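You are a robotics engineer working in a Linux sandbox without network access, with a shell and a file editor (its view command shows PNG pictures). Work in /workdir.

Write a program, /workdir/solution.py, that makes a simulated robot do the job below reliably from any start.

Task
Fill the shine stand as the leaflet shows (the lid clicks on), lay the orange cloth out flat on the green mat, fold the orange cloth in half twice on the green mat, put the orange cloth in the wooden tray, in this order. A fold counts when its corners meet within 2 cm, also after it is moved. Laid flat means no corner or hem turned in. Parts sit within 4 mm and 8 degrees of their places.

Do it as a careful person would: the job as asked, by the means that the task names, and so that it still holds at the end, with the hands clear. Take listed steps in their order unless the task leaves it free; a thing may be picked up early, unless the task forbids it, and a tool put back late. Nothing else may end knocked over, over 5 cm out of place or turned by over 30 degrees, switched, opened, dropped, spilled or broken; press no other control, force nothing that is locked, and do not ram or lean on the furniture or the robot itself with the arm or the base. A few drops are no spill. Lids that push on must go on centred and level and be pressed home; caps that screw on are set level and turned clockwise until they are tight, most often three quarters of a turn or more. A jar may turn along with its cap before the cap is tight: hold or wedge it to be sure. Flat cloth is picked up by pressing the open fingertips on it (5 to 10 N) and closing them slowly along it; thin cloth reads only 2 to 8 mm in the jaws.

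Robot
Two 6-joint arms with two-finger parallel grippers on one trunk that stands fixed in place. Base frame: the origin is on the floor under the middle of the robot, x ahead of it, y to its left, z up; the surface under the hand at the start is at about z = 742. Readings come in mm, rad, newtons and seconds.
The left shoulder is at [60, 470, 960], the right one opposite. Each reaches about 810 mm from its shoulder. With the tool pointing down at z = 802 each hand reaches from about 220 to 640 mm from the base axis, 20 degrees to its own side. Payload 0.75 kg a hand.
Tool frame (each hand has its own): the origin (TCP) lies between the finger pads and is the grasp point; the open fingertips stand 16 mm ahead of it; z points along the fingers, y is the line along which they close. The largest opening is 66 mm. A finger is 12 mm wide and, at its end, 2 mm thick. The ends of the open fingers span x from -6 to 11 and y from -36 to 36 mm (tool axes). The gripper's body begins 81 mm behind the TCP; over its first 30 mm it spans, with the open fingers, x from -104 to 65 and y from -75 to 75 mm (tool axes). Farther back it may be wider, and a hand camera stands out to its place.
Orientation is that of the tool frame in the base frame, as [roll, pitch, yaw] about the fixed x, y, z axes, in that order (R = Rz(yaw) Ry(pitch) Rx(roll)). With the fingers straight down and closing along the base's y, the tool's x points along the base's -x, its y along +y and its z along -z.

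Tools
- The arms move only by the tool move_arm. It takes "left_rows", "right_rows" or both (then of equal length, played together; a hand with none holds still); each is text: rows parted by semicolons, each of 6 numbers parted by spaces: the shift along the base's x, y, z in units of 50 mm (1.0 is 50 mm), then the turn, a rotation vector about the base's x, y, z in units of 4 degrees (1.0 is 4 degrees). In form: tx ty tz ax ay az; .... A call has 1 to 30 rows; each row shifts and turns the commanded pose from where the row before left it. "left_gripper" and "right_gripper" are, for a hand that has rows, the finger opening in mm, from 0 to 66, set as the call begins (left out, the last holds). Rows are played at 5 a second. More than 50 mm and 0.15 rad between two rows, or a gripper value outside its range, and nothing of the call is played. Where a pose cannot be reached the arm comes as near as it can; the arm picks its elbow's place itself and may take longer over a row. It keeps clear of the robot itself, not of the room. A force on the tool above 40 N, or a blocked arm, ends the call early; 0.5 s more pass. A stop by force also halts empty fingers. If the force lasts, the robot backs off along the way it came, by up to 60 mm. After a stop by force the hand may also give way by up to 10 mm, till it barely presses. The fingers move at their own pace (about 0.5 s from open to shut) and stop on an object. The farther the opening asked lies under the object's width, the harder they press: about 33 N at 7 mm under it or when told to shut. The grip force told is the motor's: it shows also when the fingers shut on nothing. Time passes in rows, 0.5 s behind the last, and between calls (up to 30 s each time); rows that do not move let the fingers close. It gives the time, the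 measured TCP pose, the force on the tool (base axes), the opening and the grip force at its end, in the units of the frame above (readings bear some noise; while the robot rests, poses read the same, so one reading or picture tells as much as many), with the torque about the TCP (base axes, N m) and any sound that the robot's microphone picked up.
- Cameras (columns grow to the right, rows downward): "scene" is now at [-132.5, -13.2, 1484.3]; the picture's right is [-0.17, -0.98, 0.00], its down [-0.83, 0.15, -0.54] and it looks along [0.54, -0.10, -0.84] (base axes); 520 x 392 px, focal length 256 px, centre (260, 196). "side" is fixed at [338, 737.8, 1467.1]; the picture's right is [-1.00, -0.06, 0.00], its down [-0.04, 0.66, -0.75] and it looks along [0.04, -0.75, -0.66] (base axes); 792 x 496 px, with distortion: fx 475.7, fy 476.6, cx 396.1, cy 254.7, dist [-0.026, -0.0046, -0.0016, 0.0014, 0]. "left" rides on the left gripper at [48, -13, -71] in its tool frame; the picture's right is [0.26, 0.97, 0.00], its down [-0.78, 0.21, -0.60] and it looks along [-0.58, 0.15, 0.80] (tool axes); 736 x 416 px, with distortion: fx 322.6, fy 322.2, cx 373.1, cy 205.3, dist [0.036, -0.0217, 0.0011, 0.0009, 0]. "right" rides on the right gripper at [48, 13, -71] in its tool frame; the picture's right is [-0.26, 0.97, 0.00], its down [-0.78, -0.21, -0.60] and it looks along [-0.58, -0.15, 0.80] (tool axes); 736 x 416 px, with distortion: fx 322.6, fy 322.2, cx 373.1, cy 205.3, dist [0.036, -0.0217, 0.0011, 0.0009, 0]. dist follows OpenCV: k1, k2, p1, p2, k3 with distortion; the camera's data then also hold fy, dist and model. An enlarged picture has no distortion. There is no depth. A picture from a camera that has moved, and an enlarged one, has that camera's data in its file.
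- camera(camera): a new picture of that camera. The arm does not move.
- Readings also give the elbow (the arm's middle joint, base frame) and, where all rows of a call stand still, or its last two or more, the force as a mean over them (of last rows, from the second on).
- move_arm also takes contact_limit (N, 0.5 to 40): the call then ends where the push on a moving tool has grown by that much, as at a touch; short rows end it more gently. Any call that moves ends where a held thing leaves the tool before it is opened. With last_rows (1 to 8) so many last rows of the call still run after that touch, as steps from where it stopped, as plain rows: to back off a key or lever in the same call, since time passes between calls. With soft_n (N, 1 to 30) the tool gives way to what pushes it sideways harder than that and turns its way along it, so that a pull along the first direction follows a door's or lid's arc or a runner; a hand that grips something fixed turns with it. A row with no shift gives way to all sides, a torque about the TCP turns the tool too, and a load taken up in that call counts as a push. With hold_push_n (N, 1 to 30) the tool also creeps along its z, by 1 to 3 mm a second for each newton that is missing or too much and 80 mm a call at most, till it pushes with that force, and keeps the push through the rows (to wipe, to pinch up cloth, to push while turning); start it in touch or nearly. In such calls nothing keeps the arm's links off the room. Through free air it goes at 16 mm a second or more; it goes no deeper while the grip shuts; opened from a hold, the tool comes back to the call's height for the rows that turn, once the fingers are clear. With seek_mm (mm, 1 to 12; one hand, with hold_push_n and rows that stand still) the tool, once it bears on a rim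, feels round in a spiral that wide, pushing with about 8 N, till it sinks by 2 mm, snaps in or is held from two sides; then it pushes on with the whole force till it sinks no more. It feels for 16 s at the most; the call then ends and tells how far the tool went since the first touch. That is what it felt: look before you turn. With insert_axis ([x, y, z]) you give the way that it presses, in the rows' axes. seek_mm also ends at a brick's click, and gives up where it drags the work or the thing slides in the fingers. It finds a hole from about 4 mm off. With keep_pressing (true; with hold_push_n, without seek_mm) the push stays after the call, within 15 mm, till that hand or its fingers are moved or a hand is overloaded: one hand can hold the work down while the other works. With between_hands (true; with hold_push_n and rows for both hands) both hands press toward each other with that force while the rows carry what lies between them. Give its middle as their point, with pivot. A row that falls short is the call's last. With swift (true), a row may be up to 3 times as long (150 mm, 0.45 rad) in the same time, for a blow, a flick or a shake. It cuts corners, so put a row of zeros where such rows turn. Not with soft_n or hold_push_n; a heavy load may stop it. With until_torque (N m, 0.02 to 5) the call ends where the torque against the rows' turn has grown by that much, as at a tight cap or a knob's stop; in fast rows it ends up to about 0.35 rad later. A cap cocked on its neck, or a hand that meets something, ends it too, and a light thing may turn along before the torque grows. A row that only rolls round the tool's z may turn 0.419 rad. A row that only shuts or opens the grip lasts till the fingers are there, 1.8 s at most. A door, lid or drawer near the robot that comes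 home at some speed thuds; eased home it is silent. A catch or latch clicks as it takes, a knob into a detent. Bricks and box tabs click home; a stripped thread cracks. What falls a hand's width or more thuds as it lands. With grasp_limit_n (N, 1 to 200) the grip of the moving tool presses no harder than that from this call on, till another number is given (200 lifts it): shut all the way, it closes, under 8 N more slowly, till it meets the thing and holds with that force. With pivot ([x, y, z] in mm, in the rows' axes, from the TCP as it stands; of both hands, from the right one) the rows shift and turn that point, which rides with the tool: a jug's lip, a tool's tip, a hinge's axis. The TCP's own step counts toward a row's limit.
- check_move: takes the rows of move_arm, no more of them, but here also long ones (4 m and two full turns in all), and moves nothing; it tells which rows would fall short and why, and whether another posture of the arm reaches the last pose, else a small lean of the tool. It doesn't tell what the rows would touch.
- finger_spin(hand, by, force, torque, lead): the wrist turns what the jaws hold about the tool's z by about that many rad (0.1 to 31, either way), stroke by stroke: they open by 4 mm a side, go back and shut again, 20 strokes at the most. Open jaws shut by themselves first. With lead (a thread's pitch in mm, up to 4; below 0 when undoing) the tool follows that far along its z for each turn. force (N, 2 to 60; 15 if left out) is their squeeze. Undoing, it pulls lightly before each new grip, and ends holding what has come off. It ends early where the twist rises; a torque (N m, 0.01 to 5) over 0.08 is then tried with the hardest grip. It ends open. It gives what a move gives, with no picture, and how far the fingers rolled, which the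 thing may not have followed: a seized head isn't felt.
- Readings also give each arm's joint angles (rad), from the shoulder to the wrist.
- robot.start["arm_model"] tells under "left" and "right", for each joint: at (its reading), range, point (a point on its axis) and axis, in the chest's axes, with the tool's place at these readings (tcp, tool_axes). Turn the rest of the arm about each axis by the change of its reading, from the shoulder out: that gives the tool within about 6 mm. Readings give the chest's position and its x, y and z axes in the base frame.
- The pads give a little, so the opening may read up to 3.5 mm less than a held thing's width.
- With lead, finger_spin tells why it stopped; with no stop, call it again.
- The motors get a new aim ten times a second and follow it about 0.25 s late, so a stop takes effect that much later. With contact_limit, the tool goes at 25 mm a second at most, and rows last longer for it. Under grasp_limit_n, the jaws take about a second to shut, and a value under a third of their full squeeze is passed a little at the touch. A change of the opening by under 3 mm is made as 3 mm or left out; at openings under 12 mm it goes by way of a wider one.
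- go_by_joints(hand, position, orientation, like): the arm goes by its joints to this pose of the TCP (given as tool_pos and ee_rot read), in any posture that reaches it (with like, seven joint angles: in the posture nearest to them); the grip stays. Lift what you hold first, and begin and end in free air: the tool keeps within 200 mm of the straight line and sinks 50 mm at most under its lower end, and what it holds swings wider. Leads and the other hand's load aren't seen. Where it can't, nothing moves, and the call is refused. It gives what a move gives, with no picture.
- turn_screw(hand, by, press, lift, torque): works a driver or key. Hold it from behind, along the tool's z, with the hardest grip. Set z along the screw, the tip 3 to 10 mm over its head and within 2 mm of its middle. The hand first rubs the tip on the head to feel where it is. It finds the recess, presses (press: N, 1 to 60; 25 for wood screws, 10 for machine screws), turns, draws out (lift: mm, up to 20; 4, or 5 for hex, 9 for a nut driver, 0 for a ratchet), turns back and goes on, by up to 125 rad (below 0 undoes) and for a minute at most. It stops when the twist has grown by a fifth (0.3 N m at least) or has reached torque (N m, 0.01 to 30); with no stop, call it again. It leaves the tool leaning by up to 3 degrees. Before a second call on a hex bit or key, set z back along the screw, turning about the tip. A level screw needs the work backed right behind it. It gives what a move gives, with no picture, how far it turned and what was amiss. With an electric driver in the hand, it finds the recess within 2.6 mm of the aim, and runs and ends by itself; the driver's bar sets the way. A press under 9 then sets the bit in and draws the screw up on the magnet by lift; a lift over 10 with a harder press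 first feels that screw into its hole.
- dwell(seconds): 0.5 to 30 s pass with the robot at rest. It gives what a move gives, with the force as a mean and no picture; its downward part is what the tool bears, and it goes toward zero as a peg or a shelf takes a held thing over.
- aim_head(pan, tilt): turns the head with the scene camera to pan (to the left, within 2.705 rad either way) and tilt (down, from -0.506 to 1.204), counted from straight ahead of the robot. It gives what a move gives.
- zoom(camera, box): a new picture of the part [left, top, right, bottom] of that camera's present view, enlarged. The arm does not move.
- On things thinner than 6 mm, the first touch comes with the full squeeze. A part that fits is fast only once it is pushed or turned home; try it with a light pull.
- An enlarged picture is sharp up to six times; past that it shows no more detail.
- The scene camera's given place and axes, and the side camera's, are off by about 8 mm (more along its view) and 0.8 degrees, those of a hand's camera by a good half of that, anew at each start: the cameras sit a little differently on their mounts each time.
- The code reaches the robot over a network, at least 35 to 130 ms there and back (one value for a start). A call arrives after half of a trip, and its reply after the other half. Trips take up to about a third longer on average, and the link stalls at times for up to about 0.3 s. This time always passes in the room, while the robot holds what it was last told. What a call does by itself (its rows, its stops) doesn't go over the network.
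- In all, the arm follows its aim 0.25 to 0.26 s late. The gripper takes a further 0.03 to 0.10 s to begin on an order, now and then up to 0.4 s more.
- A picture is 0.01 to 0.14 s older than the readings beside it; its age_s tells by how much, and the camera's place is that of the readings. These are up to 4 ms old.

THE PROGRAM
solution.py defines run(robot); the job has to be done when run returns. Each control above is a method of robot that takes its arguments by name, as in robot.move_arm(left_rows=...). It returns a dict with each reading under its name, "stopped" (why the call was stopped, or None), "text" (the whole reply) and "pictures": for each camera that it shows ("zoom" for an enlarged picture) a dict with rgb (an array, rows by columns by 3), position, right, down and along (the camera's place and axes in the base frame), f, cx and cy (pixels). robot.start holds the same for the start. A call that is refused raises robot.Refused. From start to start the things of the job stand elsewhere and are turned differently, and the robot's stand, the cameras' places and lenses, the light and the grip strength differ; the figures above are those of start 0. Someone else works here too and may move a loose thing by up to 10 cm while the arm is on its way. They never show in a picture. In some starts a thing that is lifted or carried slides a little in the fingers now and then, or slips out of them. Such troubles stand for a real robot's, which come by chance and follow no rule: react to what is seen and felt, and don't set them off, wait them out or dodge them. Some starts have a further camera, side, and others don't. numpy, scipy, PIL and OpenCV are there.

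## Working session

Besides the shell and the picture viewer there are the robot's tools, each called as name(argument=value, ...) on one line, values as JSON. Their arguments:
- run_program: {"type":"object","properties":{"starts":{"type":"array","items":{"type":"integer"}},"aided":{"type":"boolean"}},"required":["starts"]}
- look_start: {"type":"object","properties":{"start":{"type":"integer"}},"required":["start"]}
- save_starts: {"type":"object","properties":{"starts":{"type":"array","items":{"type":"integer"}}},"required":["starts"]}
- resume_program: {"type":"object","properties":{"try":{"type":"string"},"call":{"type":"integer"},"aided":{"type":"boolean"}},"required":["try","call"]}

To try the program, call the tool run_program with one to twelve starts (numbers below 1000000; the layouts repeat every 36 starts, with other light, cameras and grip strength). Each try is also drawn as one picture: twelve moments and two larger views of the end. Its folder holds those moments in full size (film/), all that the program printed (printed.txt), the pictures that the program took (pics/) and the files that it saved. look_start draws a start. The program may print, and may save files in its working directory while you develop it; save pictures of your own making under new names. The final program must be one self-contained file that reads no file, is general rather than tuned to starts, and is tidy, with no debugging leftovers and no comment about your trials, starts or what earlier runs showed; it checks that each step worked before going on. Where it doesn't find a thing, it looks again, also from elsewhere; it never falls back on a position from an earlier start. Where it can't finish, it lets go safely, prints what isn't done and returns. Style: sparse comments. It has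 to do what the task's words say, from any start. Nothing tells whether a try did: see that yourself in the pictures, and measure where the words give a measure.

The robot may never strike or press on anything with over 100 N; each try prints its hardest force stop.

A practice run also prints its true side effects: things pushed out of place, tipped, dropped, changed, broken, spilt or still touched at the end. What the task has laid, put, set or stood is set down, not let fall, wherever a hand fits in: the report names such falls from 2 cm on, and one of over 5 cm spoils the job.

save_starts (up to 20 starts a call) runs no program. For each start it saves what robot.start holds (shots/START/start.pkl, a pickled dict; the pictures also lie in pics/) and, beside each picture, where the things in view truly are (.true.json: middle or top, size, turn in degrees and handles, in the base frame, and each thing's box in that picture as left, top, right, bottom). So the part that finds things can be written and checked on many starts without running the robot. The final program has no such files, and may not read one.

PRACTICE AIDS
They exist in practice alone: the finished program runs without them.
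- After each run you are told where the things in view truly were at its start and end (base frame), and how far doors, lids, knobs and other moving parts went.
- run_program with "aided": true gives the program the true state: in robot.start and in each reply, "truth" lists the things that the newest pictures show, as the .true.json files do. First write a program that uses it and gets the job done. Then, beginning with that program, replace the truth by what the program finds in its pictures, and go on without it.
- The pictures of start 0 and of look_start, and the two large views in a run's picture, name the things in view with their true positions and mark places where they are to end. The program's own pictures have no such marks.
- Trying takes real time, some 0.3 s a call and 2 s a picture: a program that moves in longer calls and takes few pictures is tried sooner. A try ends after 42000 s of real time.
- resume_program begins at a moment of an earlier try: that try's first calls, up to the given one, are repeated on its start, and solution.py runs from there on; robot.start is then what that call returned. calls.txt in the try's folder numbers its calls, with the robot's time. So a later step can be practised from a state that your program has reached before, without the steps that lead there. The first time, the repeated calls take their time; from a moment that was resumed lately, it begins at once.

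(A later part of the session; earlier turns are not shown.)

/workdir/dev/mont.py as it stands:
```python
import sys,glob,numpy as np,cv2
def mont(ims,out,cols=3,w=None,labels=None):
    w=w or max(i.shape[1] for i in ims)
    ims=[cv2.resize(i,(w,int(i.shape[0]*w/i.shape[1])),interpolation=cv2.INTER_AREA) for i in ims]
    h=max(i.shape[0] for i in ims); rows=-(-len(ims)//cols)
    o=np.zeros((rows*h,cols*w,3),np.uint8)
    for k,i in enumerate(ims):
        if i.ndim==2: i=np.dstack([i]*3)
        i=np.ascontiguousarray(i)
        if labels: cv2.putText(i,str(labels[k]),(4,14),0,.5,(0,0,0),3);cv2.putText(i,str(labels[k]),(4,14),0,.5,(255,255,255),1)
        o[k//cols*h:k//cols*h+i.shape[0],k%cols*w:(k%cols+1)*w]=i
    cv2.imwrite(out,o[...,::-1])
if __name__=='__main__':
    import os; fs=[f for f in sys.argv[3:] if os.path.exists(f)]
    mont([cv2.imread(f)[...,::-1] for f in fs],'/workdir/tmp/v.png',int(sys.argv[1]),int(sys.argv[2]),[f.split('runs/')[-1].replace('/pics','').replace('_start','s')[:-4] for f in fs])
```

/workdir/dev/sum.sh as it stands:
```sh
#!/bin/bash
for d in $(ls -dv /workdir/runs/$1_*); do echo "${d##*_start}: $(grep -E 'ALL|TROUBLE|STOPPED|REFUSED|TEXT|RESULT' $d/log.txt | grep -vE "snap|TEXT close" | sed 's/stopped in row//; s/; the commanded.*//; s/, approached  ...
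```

run_program(starts=[2,3,4,10,11,17], aided=true)

```text
start 2: the program ran to its end; ended at 110 s after 66 calls; force stops 0; side effects: none; picture: runs/042_start2/film.png
truly, at the start (base frame, mm): small wax tin middle [346.0, 220.0, 754.0], turned -91.0 degrees; white lotion bottle middle [277.0, 337.0, 775.0], turned 16.0 degrees; red shine brush middle [412.0, 205.0, 755.0], turned -93.0 degrees; dauber middle [405.0, 330.0, 797.0], turned -90.0 degrees; blue tin lid middle [487.0, 374.0, 745.0], turned 3.0 degrees; orange cloth middle [465.0, -57.0, 753.0], its own corners [[538.0, 55.0, 744.0], [622.0, -76.0, 743.0], [438.0, -206.0, 743.0], [276.0, 5.0, 743.0]], 52% lying open; green mat top [495.0, -100.0, 742.0], turned -90.0 degrees; wooden tray top [465.0, -450.0, 745.0], turned -90.0 degrees; steel shank middle [355.0, 450.0, 762.0], turned 0.0 degrees; cork filler middle [460.0, 450.0, 762.0], turned 0.0 degrees
truly, at the end (base frame, mm): small wax tin middle [346.0, 220.0, 754.0], turned -91.0 degrees; white lotion bottle middle [277.0, 337.0, 775.0], turned 16.0 degrees; red shine brush middle [412.0, 205.0, 755.0], turned -93.0 degrees; dauber middle [405.0, 330.0, 797.0], turned -90.0 degrees; blue tin lid middle [487.0, 374.0, 745.0], turned 3.0 degrees; orange cloth middle [418.0, -27.0, 747.0], its own corners [[500.0, 50.0, 752.0], [483.0, 33.0, 743.0], [507.0, 46.0, 743.0], [507.0, 48.0, 759.0]], 28% lying open; green mat top [495.0, -100.0, 742.0], turned -90.0 degrees; wooden tray top [465.0, -450.0, 745.0], turned -90.0 degrees; steel shank middle [355.0, 450.0, 762.0], turned 0.0 degrees; pale heel lift middle [355.0, 541.0, 763.0], turned -90.0 degrees; dark heel lift middle [355.0, 636.0, 763.0],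 turned -90.0 degrees; cork filler middle [460.0, 450.0, 762.0], turned 0.0 degrees; dark heel lift middle [460.0, 541.0, 763.0], turned -90.0 degrees; wooden tray middle [465.0, -450.0, 753.0], turned -90.0 degrees; pale heel lift middle [460.0, 636.0, 763.0], turned -90.0 degrees; steel toe plate middle [566.0, 538.0, 761.0], turned -90.0 degrees

start 3: the program ran to its end; ended at 100 s after 57 calls; force stops 0; side effects: sh cloth is still touched; picture: runs/042_start3/film.png
truly, at the start (base frame, mm): small wax tin middle [305.0, 183.0, 754.0], turned 148.0 degrees; white lotion bottle middle [502.0, 366.0, 775.0], turned 154.0 degrees; red shine brush middle [406.0, 233.0, 755.0], turned -81.0 degrees; dauber middle [405.0, 330.0, 797.0], turned -90.0 degrees; blue tin lid middle [332.0, 305.0, 745.0], turned -2.0 degrees; orange cloth middle [461.0, -102.0, 753.0], its own corners [[550.0, -2.0, 744.0], [613.0, -147.0, 743.0], [410.0, -242.0, 743.0], [287.0, -8.0, 743.0]], 52% lying open; green mat top [495.0, -100.0, 742.0], turned -90.0 degrees; wooden tray top [465.0, -450.0, 745.0], turned -90.0 degrees; steel shank middle [355.0, 450.0, 762.0], turned 0.0 degrees; cork filler middle [460.0, 450.0, 762.0], turned 0.0 degrees; pale heel lift middle [355.0, 541.0, 763.0], turned -90.0 degrees; dark heel lift middle [460.0, 541.0, 763.0], turned -90.0 degrees
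truly, at the end (base frame, mm): small wax tin middle [305.0, 183.0, 754.0], turned 148.0 degrees; white lotion bottle middle [502.0, 366.0, 775.0], turned 154.0 degrees; red shine brush middle [406.0, 233.0, 755.0], turned -81.0 degrees; dauber middle [405.0, 330.0, 797.0], turned -90.0 degrees; blue tin lid middle [332.0, 305.0, 745.0], turned -2.0 degrees; orange cloth middle [425.0, -56.0, 749.0], its own corners [[504.0, 89.0, 749.0], [520.0, -163.0, 748.0], [525.0, -175.0, 748.0], [504.0, 77.0, 746.0]], 47% lying open; green mat top [495.0, -100.0, 742.0], turned -90.0 degrees; wooden tray top [465.0, -450.0, 745.0], turned -90.0 degrees; leaflet middle [829.0, 100.0, 873.0], turned -90.0 degrees; wooden tray middle [465.0, -450.0, 753.0], turned -90.0 degrees

start 4: the program ran to its end; ended at 97 s after 59 calls; force stops 0; side effects: sh cloth is still touched; picture: runs/042_start4/film.png
truly, at the start (base frame, mm): small wax tin middle [480.0, 358.0, 754.0], turned 55.0 degrees; white lotion bottle middle [297.0, 305.0, 775.0], turned -129.0 degrees; red shine brush middle [370.0, 193.0, 755.0], turned 87.0 degrees; dauber middle [405.0, 330.0, 797.0], turned -90.0 degrees; blue tin lid middle [298.0, 380.0, 745.0], turned 7.0 degrees; orange cloth middle [519.0, -73.0, 753.0], its own corners [[587.0, 42.0, 745.0], [676.0, -89.0, 743.0], [500.0, -219.0, 743.0], [331.0, -14.0, 743.0]], 52% lying open; green mat top [495.0, -100.0, 742.0], turned -90.0 degrees; wooden tray top [465.0, -450.0, 745.0], turned -90.0 degrees; cork filler middle [460.0, 450.0, 762.0], turned 0.0 degrees; steel shank middle [355.0, 450.0, 762.0], turned 0.0 degrees; dark heel lift middle [460.0, 541.0, 763.0], turned -90.0 degrees; pale heel lift middle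 [355.0, 541.0, 763.0], turned -90.0 degrees; steel toe plate middle [566.0, 538.0, 761.0], turned -90.0 degrees
truly, at the end (base frame, mm): small wax tin middle [480.0, 358.0, 754.0], turned 55.0 degrees; white lotion bottle middle [297.0, 305.0, 775.0], turned -129.0 degrees; red shine brush middle [370.0, 193.0, 755.0], turned 87.0 degrees; dauber middle [405.0, 330.0, 797.0], turned -90.0 degrees; blue tin lid middle [298.0, 380.0, 745.0], turned 7.0 degrees; orange cloth middle [435.0, -55.0, 746.0], its own corners [[529.0, 89.0, 747.0], [522.0, -169.0, 745.0], [504.0, -204.0, 750.0], [516.0, 89.0, 745.0]], 49% lying open; green mat top [495.0, -100.0, 742.0], turned -90.0 degrees; wooden tray top [465.0, -450.0, 745.0], turned -90.0 degrees; leaflet middle [829.0, 100.0, 873.0], turned -90.0 degrees; wooden tray middle [465.0, -450.0, 753.0], turned -90.0 degrees

start 10: the program ran to its end; ended at 126 s after 67 calls; force stops 0; side effects: none; picture: runs/042_start10/film.png
truly, at the start (base frame, mm): small wax tin middle [313.0, 166.0, 754.0], turned 143.0 degrees; white lotion bottle middle [367.0, 384.0, 775.0], turned 167.0 degrees; red shine brush middle [405.0, 229.0, 755.0], turned -80.0 degrees; dauber middle [405.0, 330.0, 797.0], turned -90.0 degrees; blue tin lid middle [320.0, 289.0, 745.0], turned -137.0 degrees; orange cloth middle [512.0, -76.0, 753.0], its own corners [[587.0, 34.0, 743.0], [668.0, -104.0, 743.0], [482.0, -224.0, 743.0], [328.0, -9.0, 745.0]], 52% lying open; green mat top [495.0, -100.0, 742.0], turned -90.0 degrees; wooden tray top [465.0, -450.0, 745.0], turned -90.0 degrees; steel shank middle [355.0, 450.0, 762.0], turned 0.0 degrees; cork filler middle [460.0, 450.0, 762.0], turned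 0.0 degrees
truly, at the end (base frame, mm): small wax tin middle [313.0, 166.0, 754.0], turned 143.0 degrees; white lotion bottle middle [367.0, 384.0, 775.0], turned 167.0 degrees; red shine brush middle [405.0, 229.0, 755.0], turned -80.0 degrees; dauber middle [405.0, 330.0, 797.0], turned -90.0 degrees; blue tin lid middle [320.0, 289.0, 745.0], turned -137.0 degrees; orange cloth middle [389.0, -7.0, 751.0], its own corners [[509.0, 49.0, 743.0], [533.0, 0.0, 743.0], [328.0, 11.0, 743.0], [352.0, 112.0, 752.0]], 36% lying open; green mat top [495.0, -100.0, 742.0], turned -90.0 degrees; wooden tray top [465.0, -450.0, 745.0], turned -90.0 degrees; steel shank middle [355.0, 450.0, 762.0], turned 0.0 degrees; pale heel lift middle [355.0, 541.0, 763.0], turned -90.0 degrees; dark heel lift middle [355.0, 636.0, 763.0], turned -90.0 degrees; cork filler middle [460.0, 450.0, 762.0], turned 0.0 degrees; dark heel lift middle [460.0, 541.0, 763.0], turned -90.0 degrees; wooden tray middle [465.0, -450.0, 753.0], turned -90.0 degrees; pale heel lift middle [460.0, 636.0, 763.0], turned -90.0 degrees; steel toe plate middle [566.0, 538.0, 761.0], turned -90.0 degrees

start 11: the program ran to its end; ended at 111 s after 69 calls; force stops 0; side effects: none; picture: runs/042_start11/film.png
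truly, at the start (base frame, mm): small wax tin middle [325.0, 147.0, 754.0], turned -152.0 degrees; white lotion bottle middle [306.0, 364.0, 775.0], turned -131.0 degrees; red shine brush middle [414.0, 207.0, 755.0], turned -83.0 degrees; dauber middle [405.0, 330.0, 797.0], turned -90.0 degrees; blue tin lid middle [334.0, 255.0, 745.0], turned 135.0 degrees; orange cloth middle [540.0, -94.0, 752.0], its own corners [[645.0, -12.0, 744.0], [682.0, -166.0, 743.0], [461.0, -225.0, 743.0], [384.0, 28.0, 743.0]], 53% lying open; green mat top [495.0, -100.0, 742.0], turned -90.0 degrees; wooden tray top [465.0, -450.0, 745.0], turned -90.0 degrees; steel shank middle [355.0, 450.0, 762.0], turned 0.0 degrees; cork filler middle [460.0, 450.0, 762.0], turned 0.0 degrees; pale heel lift middle [355.0, 541.0, 763.0], turned -90.0 degrees; dark heel lift middle [460.0, 541.0, 763.0], turned -90.0 degrees
truly, at the end (base frame, mm): small wax tin middle [325.0, 147.0, 754.0], turned -152.0 degrees; white lotion bottle middle [306.0, 364.0, 775.0], turned -131.0 degrees; red shine brush middle [414.0, 207.0, 755.0], turned -83.0 degrees; dauber middle [405.0, 330.0, 797.0], turned -90.0 degrees; blue tin lid middle [334.0, 255.0, 745.0], turned 135.0 degrees; orange cloth middle [385.0, -38.0, 750.0], its own corners [[491.0, 39.0, 744.0], [523.0, 0.0, 743.0], [313.0, 2.0, 744.0], [340.0, 74.0, 753.0]], 37% lying open; green mat top [495.0, -100.0, 742.0], turned -90.0 degrees; wooden tray top [465.0, -450.0, 745.0], turned -90.0 degrees; steel shank middle [355.0, 450.0, 762.0], turned 0.0 degrees; pale heel lift middle [355.0, 541.0, 763.0], turned -90.0 degrees; cork filler middle [460.0, 450.0, 762.0], turned 0.0 degrees; dark heel lift middle [355.0, 636.0, 763.0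], turned -90.0 degrees; dark heel lift middle [460.0, 541.0, 763.0], turned -90.0 degrees; wooden tray middle [465.0, -450.0, 753.0], turned -90.0 degrees; pale heel lift middle [460.0, 636.0, 763.0], turned -90.0 degrees; steel toe plate middle [566.0, 538.0, 761.0], turned -90.0 degrees

start 17: the program ran to its end; ended at 99 s after 58 calls; force stops 0; side effects: sh cloth is still touched; picture: runs/042_start17/film.png
truly, at the start (base frame, mm): small wax tin middle [301.0, 134.0, 756.0], turned 109.0 degrees; white lotion bottle middle [296.0, 389.0, 775.0], turned -10.0 degrees; red shine brush middle [397.0, 216.0, 755.0], turned 93.0 degrees; dauber middle [405.0, 330.0, 797.0], turned -90.0 degrees; blue tin lid middle [315.0, 254.0, 745.0], turned 102.0 degrees; orange cloth middle [494.0, -130.0, 753.0], its own corners [[604.0, -54.0, 744.0], [631.0, -209.0, 743.0], [413.0, -253.0, 743.0], [347.0, 1.0, 743.0]], 52% lying open; green mat top [495.0, -100.0, 742.0], turned -90.0 degrees; wooden tray top [465.0, -450.0, 745.0], turned -90.0 degrees; steel shank middle [355.0, 450.0, 762.0], turned 0.0 degrees; cork filler middle [460.0, 450.0, 762.0], turned 0.0 degrees; wooden tray middle [465.0, -450.0, 753.0], turned -90.0 degrees; pale heel lift middle [355.0, 541.0, 763.0], turned -90.0 degrees; dark heel lift middle [460.0, 541.0, 763.0], turned -90.0 degrees
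truly, at the end (base frame, mm): small wax tin middle [301.0, 134.0, 756.0], turned 109.0 degrees; white lotion bottle middle [296.0, 389.0, 775.0], turned -10.0 degrees; red shine brush middle [397.0, 216.0, 755.0], turned 93.0 degrees; dauber middle [405.0, 330.0, 797.0], turned -90.0 degrees; blue tin lid middle [315.0, 254.0, 745.0], turned 102.0 degrees; orange cloth middle [445.0, -64.0, 750.0], its own corners [[537.0, 74.0, 752.0], [538.0, -170.0, 745.0], [517.0, -214.0, 749.0], [521.0, 79.0, 749.0]], 48% lying open; green mat top [495.0, -100.0, 742.0], turned -90.0 degrees; wooden tray top [465.0, -450.0, 745.0], turned -90.0 degrees; leaflet middle [829.0, 100.0, 873.0], turned -90.0 degrees; wooden tray middle [465.0, -450.0, 753.0], turned -90.0 degrees
```

```bash
cd /workdir && rm -f tmp/v.png; dev/sum.sh 042 80; for d in $(ls -dv runs/042_*); do echo ${d##*_start} $(grep -hE "^TR |NOTE fold2" $d/log.txt | cut -c4-); done; python3 dev/mont.py 4 470 $(ls -v runs/042_*/v_fold[12].png)
```

```text
2: t1.2 r x0>1 lv-0.2 o2.2>2.2 l x-1>2 lv-0.4 o2.4>2.4|m1 xy 22 3d 22 [[0, 0, -2], [19, -8, 5]]|t5.7 r x1>-1 lv-0.1 o4.0>4.0 l x-1>-2 lv0.0 o7.6>7.6|m2 xy 28 3d 33| 
3: t5.9 r x1>2 lv0.0 o4.8>4.8 l x0>2 lv-0.1 o2.4>2.4|m1 xy 15 3d 15 [[-1, -8, -3], [2, -15, 1]]|t5.8 r x1>2 lv-0.0 o3.3>3.3 l x-1>-2 lv-0.1 o7.5>7.5|STOPPED 55  3 (left hand): the held thing left the tool|TROUBLE a move with the cloth was cut short| 
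4: t3.5 r x1>1 lv0.0 o6.5>6.5 l x-2>-1 lv-0.1 o2.9>2.9|m1 xy 16 3d 16 [[0, -11, -1], [0, -16, 1]]|t4.7 r x0>-2 lv0.2 o6.5>6.3 l x-1>-2 lv-0.1 o0.0>0.0|STOPPED 57  3 (left hand): the held thing left the tool|TROUBLE a move with the cloth was cut short| 
10: t5.9 r x0>2 lv-0.0 o3.6>3.6 l x1>1 lv0.0 o3.6>3.6|m1 xy 17 3d 17 [[-3, -7, -3], [0, -17, 0]]|t5.9 r x-0>-1 lv-0.1 o6.1>6.1 l x-0>-2 lv0.0 o2.5>2.5|m2 xy 213 3d 213| 
11: t3.1 r x1>1 lv0.2 o2.4>2.4 l x1>1 lv-0.2 o2.4>2.1|m1 xy 15 3d 15 [[-3, -10, -4], [1, -14, 0]]|t2.9 r x1>0 lv0.1 o2.1>1.8 l x0>-2 lv0.1 o2.1>1.8|m2 xy 210 3d 210| 
17: t4.4 r x2>1 lv0.1 o2.6>2.3 l x-1>2 lv-0.2 o3.2>2.9|m1 xy 14 3d 14 [[-6, -6, -4], [0, -13, -1]]|t5.8 r x1>-0 lv0.2 o2.3>1.7 l x0>-1 lv0.0 o0.0>0.0|STOPPED 56  3 (left hand): the held thing left the tool|TROUBLE a move with the cloth was cut short| 
2 before [-180,-169,178,170] tent1 [[-118,-151,2],[-95,142,2],[118,148,1],[118,-149,1]] o [2.2, 2.4] comb [[-18,-150,13],[-7,139,4],[-27,147,10],[-17,-151,11]] before [[-150,77],[141,57],[150,77],[-150,77]] tent2 [[-93,80,11],[93,58,4],[97,78,12],[-92,83,12]] o [2.2, 1.9] comb [[-31,78,6],[-8,55,1],[-23,79,1],[-27,86,15]] E fold2 FL,FR,NR,NL [[-11,70,10],[6,52,1],[-7,77,1],[-9,77,17]] seen
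3 before [-179,-170,178,170] tent1 [[-121,-160,3],[-113,132,1],[110,148,1],[117,-150,1]] o [2.4, 2.4] comb [[-11,-167,9],[-21,126,8],[-24,141,8],[-10,-158,5]] before [[-154,78],[139,75],[154,77],[-145,76]]
4 before [-179,-171,179,170] tent1 [[-119,-166,1],[-117,126,1],[113,142,1],[116,-154,1]] o [2.2, 2.7] comb [[-20,-167,8],[-20,126,8],[-20,142,8],[-21,-156,6]] before [[-156,78],[139,76],[155,77],[-145,79]]
10 before [-181,-172,179,170] tent1 [[-121,-159,1],[-114,132,1],[113,148,1],[117,-150,1]] o [2.7, 2.7] comb [[-25,-158,9],[-21,133,7],[-21,149,7],[-22,-151,5]] before [[-155,78],[137,78],[154,79],[-147,75]] tent2 [[-107,74,5],[86,89,1],[120,67,3],[-112,60,4]] o [1.7, 2.3] comb [[-30,73,2],[27,99,1],[24,-102,1],[-81,-79,12]] E fold2 FL,FR,NR,NL [[-10,77,1],[39,101,1],[26,-104,1],[-74,-79,10]] seen
11 before [-178,-171,179,169] tent1 [[-122,-157,2],[-113,134,1],[116,149,1],[113,-150,1]] o [2.1, 2.1] comb [[-24,-160,9],[-18,134,7],[-19,149,8],[-20,-150,5]] before [[-156,79],[141,79],[156,80],[-145,76]] tent2 [[-116,69,7],[83,89,1],[134,58,8],[-124,51,6]] o [1.8, 1.8] comb [[-45,68,2],[1,92,1],[26,-112,4],[-87,-66,9]] E fold2 FL,FR,NR,NL [[-8,58,2],[31,90,1],[31,-120,2],[-42,-93,11]] seen
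17 before [-181,-173,182,171] tent1 [[-120,-159,3],[-113,131,2],[114,145,1],[110,-153,1]] o [2.3, 2.6] comb [[-26,-158,10],[-18,134,7],[-19,148,7],[-20,-152,5]] before [[-154,80],[140,81],[154,81],[-147,75]]
```

View /workdir/tmp/v.png

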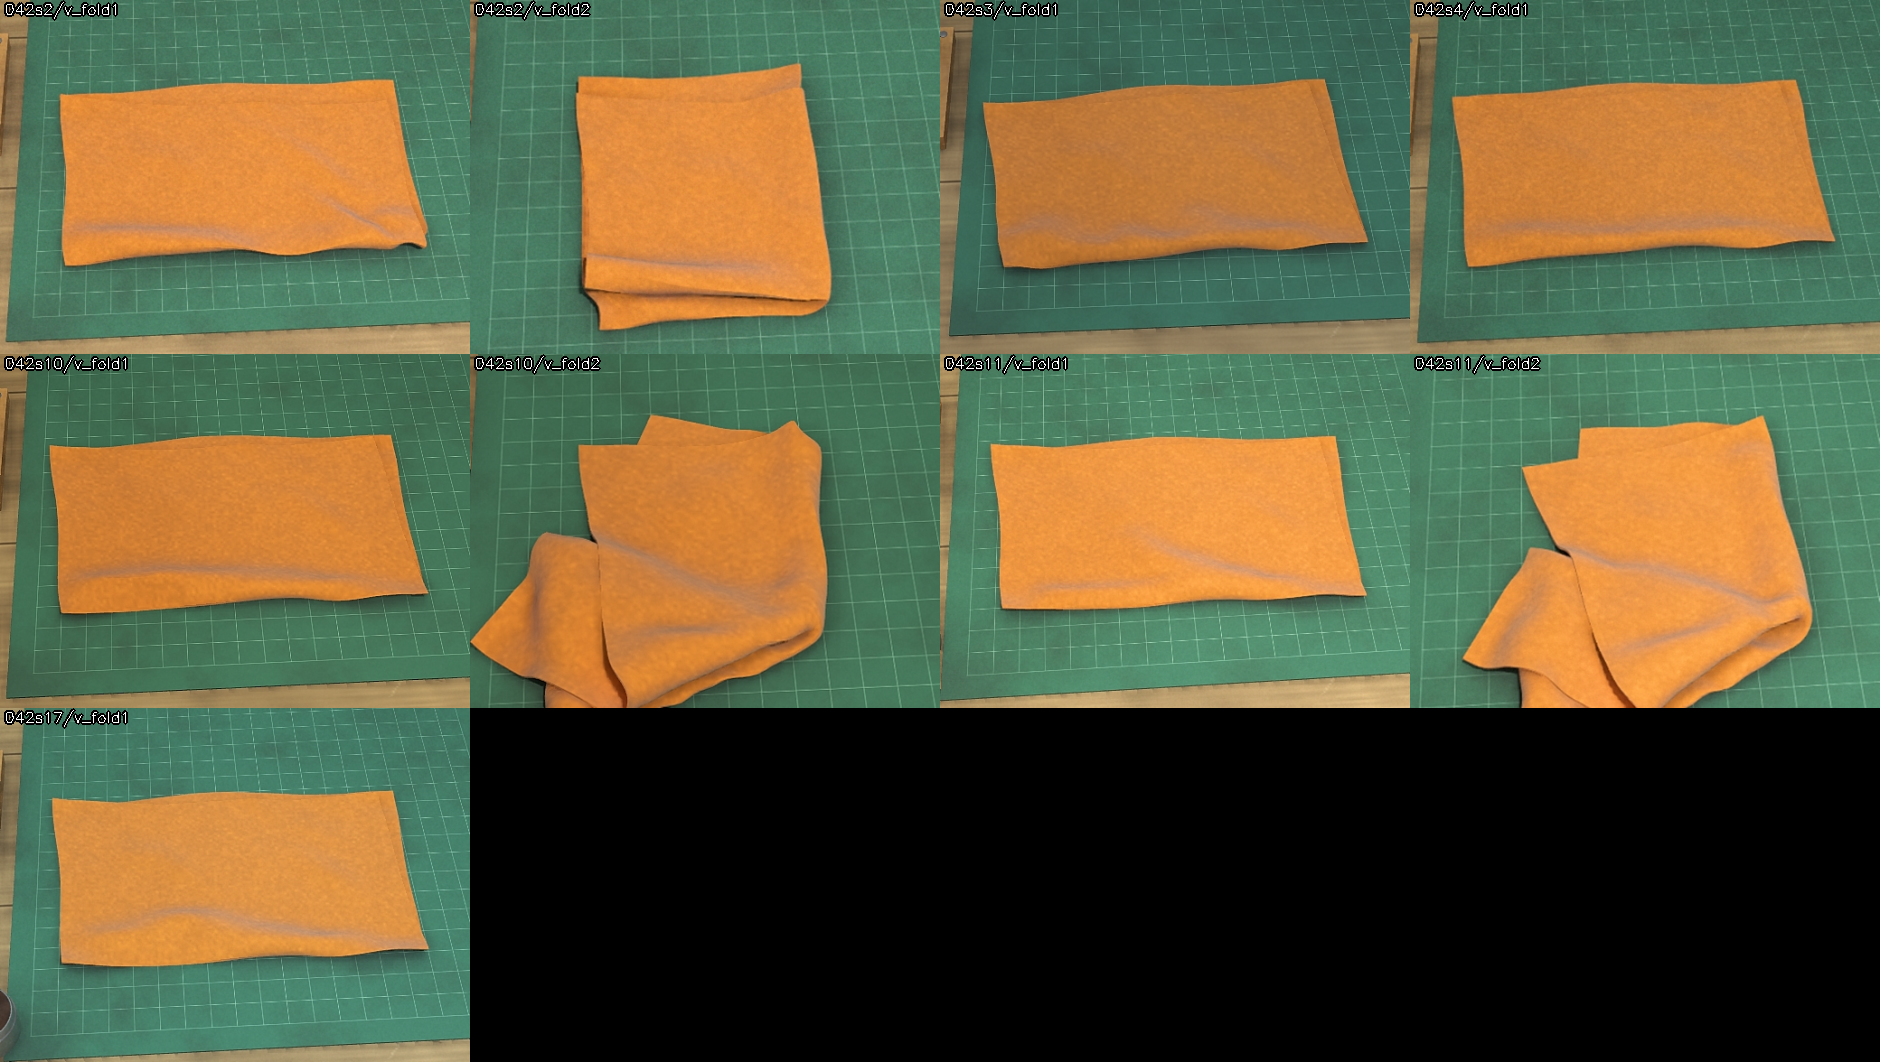

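```bash
cd /workdir && ls && wc -l src/*.py && cat solution.py
```

```text
cache
dev
pics
runs
shots
solution.py
src
start0
tmp
   216 src/calib.py
    53 src/clear.py
   192 src/cloth.py
   112 src/clothvis.py
   489 src/core.py
   109 src/devlib.py
   105 src/exp.py
    49 src/exp10.py
    36 src/exp2.py
    82 src/exp3.py
    34 src/exp4.py
    53 src/exp5.py
    58 src/exp6.py
    41 src/exp7.py
    63 src/exp8.py
    58 src/exp9.py
   309 src/fill.py
    40 src/pair.py
   186 src/things.py
  2285 total
import sys; sys.path.insert(0,'/workdir/src')
from exp10 import *
def run(robot):
    i=[2,3,4,10,11,17].index(start_no())
    try:
        rig,mat=begin(robot); f=Folding(rig,mat); s=f.see()
        s=again(f,f.spread,s); note(f,'flat',s,mat); checkpoint(rig,mat,'flat')
        p=[(40,8,200),(40,12,22),(40,5,6)][i%3]
        m2(f,m1(f,s,p),p)
    except Trouble as e: log('TROUBLE',e)
```

```bash
cd /workdir && cat src/cloth.py
```

```text
from devlib import *
from calib import *
from clothvis import *
from things import *
from pair import *

# ---------------------------------------------------------------- handling the cloth

BITE, INSET = 36.0, 16.0  # how much cloth a pinch takes up, and how far from a corner it is made
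ONE_LAYER, TWO_LAYERS = 1.2, 1.2  # least jaw readings
P = dict(dy=-16, turn=-1, over=3, roll1=35, near=20, far=20, over2=-10, dy2=0, roll2=30, bite2=36, z2=6, turn2=0, depth=352, sweep=0, roll=-5, force=7, rows=2, o3=30, roll3=-8, force3=4, sweep3=0)  # DEV


class Mishap(Trouble):
    """Something that a new attempt may put right."""


def hem_frame(a, b):
    """The frame between two points, with a on its +y side."""
    return Pose(at_height((a + b) / 2, MAT_Z), rot_z(heading(a - b) - np.pi / 2))


class Hem:
    """An edge of the cloth between the two hands; the x of its frames points into the cloth."""

    def __init__(self, rig, arms, span):
        self.rig, self.arms, self.span = rig, arms, span

    def at(self, frame, x, z, roll=0.0, wider=0.0):
        half = (self.span + wider) / 2
        return hands_at(self.arms, frame, [[x, half, z], [x, -half, z]], np.radians(roll))

    def go(self, *stations, **options):
        if not self.rig.move({arm: [station[arm] for station in stations] for arm in self.arms}, **options):
            raise Mishap("a move with the cloth was cut short")

    def carry(self, frame, *places, **options):
        self.go(*(self.at(frame, *place) for place in places), **options)
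        if min(arm.opening for arm in self.arms) < ONE_LAYER:
            raise Mishap("the cloth slipped out of the fingers")

    def trail(self, frame, hang, until):
        """Brushes the hanging end along the mat, so that it cannot tuck under, and lays the cloth after it."""
        self.carry(frame, (-85, hang + 40), step=30, rest=5)
        self.carry(frame, (-85, hang + 24), (33, hang - 25), (until + 8, hang - until + until / 14), step=25, rest=2)

    def fold_over(self, frame, half, roll, height):
        """Brings the hem back to the frame's origin and lets it unfurl there."""
        radius = half - 40
        self.carry(frame, (BITE + 0.62 * radius, 0.8 * radius), (BITE + 0.32 * radius, 0.56 * radius, roll / 2),
                   (BITE + 0.1 * radius, 0.3 * radius + 4, roll), step=18)
        last = (BITE - 8, height + 1 + 22 * np.sin(np.radians(roll)), roll)
        self.carry(frame, last, step=8)
        st(self.rig, 'over')  # DEV
        self.go(self.at(frame, *last), grip=44)
        self.go({arm: arm.aim.shifted(-35 * arm.aim.R[:, 2]) for arm in self.arms}, step=12)
        self.leave(frame, 40)

    def leave(self, frame, x):
        self.go(self.at(frame, x, 70), self.at(frame, x, 150, wider=60), step=25)
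        self.rig.park()


class Folding:
    def __init__(self, rig, mat):
        self.rig, self.mat = rig, mat
        self.left, self.right = rig.arms

    def see(self, point=None, radius=330):
        return see_cloth(self.rig, self.mat, point, radius)

    def pinch(self, shape, grips, least, force=7.0, sweep=0.0):
        """Pinches the cloth, unless it has been moved, and lifts it a little."""
        rig = self.rig

        def to(rise, shift=0.0, **options):
            return rig.move({arm: [grip.shifted(rise * UP + shift)] for arm, grip in grips.items()}, **options)

        if not to(16):
            raise Mishap("the way to the cloth was blocked")
        rig.settle({arm: grip.shifted(14 * UP) for arm, grip in grips.items()}, 2.0, 2)
        if not shape.still_in(rig.head_view(shape.centre, 260), self.mat):
            raise Mishap("the cloth was moved")
        done = (to(0, step=5, free=False) and to(0, rows=2, push=-force * UP)
                and to(0, sweep, rows=2, push=-force * UP, grip=0, grasp_limit_n=200) and to(33, sweep, step=15))
        st(rig, 'lift', *grips)  # DEV
        if not done or min(arm.opening for arm in grips) < least:
            raise Mishap("the pinch missed")

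    def take_hem(self, shape, arms, a, b, least, bite=BITE, z=1.5, roll=0.0, sweep=0.0):
        """Pinches across the edge at a and b, with one finger of each hand beside the cloth."""
        frame, hem, x = hem_frame(a, b), Hem(self.rig, arms, norm(a - b)), bite / 2 - 2
        hem.go(hem.at(frame, x, 150, wider=60), hem.at(frame, x, 70, wider=10), grip=bite + 4)
        self.pinch(shape, hem.at(frame, x, z, roll), least, sweep=sweep * frame.R[:, 0])
        hem.span -= 3
        return frame, hem

    def spread(self, shape):
        """Lifts the cloth by its two near corners and lays it down from the far end."""
        rig, mat = self.rig, self.mat
        corners = [corner for corner in shape.corners if corner.angle < 2 and corner.bluntness < 5]
        pairs = [(a, b) for a in corners for b in corners if 230 < (b.index - a.index) % len(shape.edge) < 340]
        pair = min(pairs, key=lambda pair: pair[0].p[0] + pair[1].p[0] - pair[0].p[1] + pair[1].p[1])
        grips = {}
        for arm, corner, side in zip(rig.arms, pair, (1, -1)):
            frame = Pose(corner.p, rot_z(corner.inward + side * np.pi / 4))
            grips[arm] = hand_at(arm, frame, [BITE / 2 - 2, -side * INSET, 1.5], side)
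        rig.move({arm: [grip.shifted(110 * UP)] for arm, grip in grips.items()}, grip=BITE + 4)
        self.pinch(shape, grips, ONE_LAYER)
        hem = Hem(rig, rig.arms, CLOTH_WIDTH - 2 * INSET - 4)
        frame = mat @ Pose([max(-222, 237 - mat.p[0]), np.clip(-160 - mat.p[1], -60, 48), 0])
        start = frame @ Pose([0, 12, 0])
        aside = start.local(self.left.shoulder) - [0, hem.span / 2, 0]
        far = min(392, aside[0] + np.sqrt(794 ** 2 - aside[1] ** 2))
        hem.carry(start, (170, 200), (230, 350), (far, 346), step=30, rest=7)
        hem.go(hem.at(start, far, 329), hem.at(start, far - 60, 274), hem.at(frame, 66, 40), step=25)
        hem.carry(frame, (41, 12), step=20)
        hem.carry(frame, (BITE, 1.5), rows=2, free=False)
        hem.go(hem.at(frame, BITE, 1.5), push=-3 * UP)
        hem.go(hem.at(frame, 12, 1.5), grip=44, rows=2, push=-3 * UP)
        hem.leave(frame, 12)
        return self.see()

    def fold_once(self, shape):
        """Lifts the near hem, lays the far one down in front, and brings the near one back onto it."""
        left, right = (corner.p for corner in shape.extremes()[:2])
        inset = INSET * unit(left - right)
        frame, hem = self.take_hem(shape, self.rig.arms, left - inset, right + inset, ONE_LAYER)
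        hem.carry(frame, (110, 170), (130, 300), (120, 352), step=30)
        place = Pose([392, min(-170, self.mat.p[1] - 5), MAT_Z], self.mat.R)
        hem.trail(place, CLOTH_LENGTH - BITE, CLOTH_LENGTH / 2)
        laid = self.see(place.p, 200)
        ends = [laid.corner_toward(place, (-1, side)).p for side in (1, -1)]
        note(self, 'lay1', laid, place, ends)  # DEV
        hem.fold_over(hem_frame(*ends) @ Pose([-P['over'], P['dy'], 0], rot_z(np.radians(P['turn']))), CLOTH_LENGTH / 2, P['roll1'], 3)
        return self.see(place.apply([40, 0, 0]), 200)

    def fold_again(self, shape):
        """The same across, with both layers of the left end."""
        corners = [corner.p for corner in shape.extremes()]
        spine = hem_frame(corners[3], corners[2])
        depth = -spine.local(corners[0])[0]
        shorter = np.clip(P['depth'] - depth, depth - 20, depth)
        a, b = (shape.edge_at(spine, x) for x in (-P['far'], P['near'] - shorter))
        log('depth %.0f' % depth, 'true', spine.local(true_corners(self))[[0, 3], 0])  # DEV
        frame, hem = self.take_hem(shape, (self.right, self.left), a, b, TWO_LAYERS, P['bite2'], 2.5, P['roll'], P['sweep'])
        hem.carry(frame, (50, 75), step=20, rest=2)
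        log('RESULT grip r%.1f l%.1f' % (self.right.opening, self.left.opening)); note(self, 'up', self.see(frame.apply([40, 0, 30]), 140), frame)  # DEV
        sidesnap(self.rig, 'side', frame.apply([40, 0, 40]), 130)  # DEV
        hem.carry(frame, (80, 140), (100, 250), (100, 300), step=25)
        place = Pose([388, min(10, self.mat.p[1] + 190), MAT_Z], rot_z(np.radians(-110))) @ Pose([45, 87, 0])
        hang, half = CLOTH_WIDTH - P['bite2'], CLOTH_WIDTH / 2
        hem.trail(place, hang, half - 45)
        laid = self.see(place.apply([-20, -60, 0]), 150)
        end = laid.corner_toward(place, (-1, -1)).p
        note(self, 'lay2', laid, place, [end])  # DEV
        hem.carry(place, (half + 8, hang - half + 12), step=25)
        near = place.local(laid.edge[norm(laid.edge - end) < 30]).min(0)
        held = frame.local(shape.edge[norm(shape.edge - corners[0]) < 30]).min(0)
        goal = place @ Pose([near[0] - P['over2'], near[1] + P['dy2'], 0], rot_z(np.radians(P['turn2']))) @ Pose([0, -held[1], 0])
        hem.fold_over(goal, half, P['roll2'], P['z2'])
        self.goal = place @ Pose(at_height(near, 0))  # DEV
        return self.see(goal.apply([70, 0, 0]), 140)

    def find_tray(self):
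        for radius in (260, 420):
            middle = self.mat.apply([0, -350, 0])
            pose, support = TRAY.search(self.rig.head_view(middle, radius), middle, (radius, radius))
            log('tray', round(support, 2), pose and self.mat.local(pose.p))  # DEV
            if support > TRAY.enough:
                return Pose(pose.p + 5 * UP, rot_z(np.pi / 2 + wrap(pose.yaw, np.pi)))
        raise Trouble("the wooden tray was not found")

    def stow(self, shape):
        """Draws the folded cloth into the tray by the middle of its last fold."""
        rig, arm = self.rig, self.right
        tray = self.find_tray()
        box = shape.box()[0]
        spine = Pose(shape.edge_at(box @ Pose(np.zeros(3), rot_z(np.pi)), 0), box.R @ rot_z(np.pi / 2))

        def at(frame, x, z, roll=0.0):
            return finger_pose(frame, frame.apply([x, 0, z]), -1, 0, np.radians(roll))

        x = P['o3'] / 2 - 4
        rig.move({arm: [at(spine, x, 120), at(spine, x, 50, P['roll3'])]}, grip=P['o3'])
        self.pinch(shape, {arm: at(spine, x, 4, P['roll3'])}, TWO_LAYERS, P['force3'], P['sweep3'] * spine.R[:, 0])
        rig.move({arm: [at(spine, -25, 48), at(tray, 165, 48), at(tray, 90, 48), at(tray, 0, 40), at(tray, -62, 22, 15),
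                        at(tray, -68, 14, 30)]}, step=15)
        rig.move({arm: [arm.aim]}, grip=30)
        rig.move({arm: [arm.aim.shifted(-80 * arm.aim.R[:, 2])]}, step=15)
        rig.park(arm)
        snap(rig, 'tray', tray.p, 170)  # DEV
```

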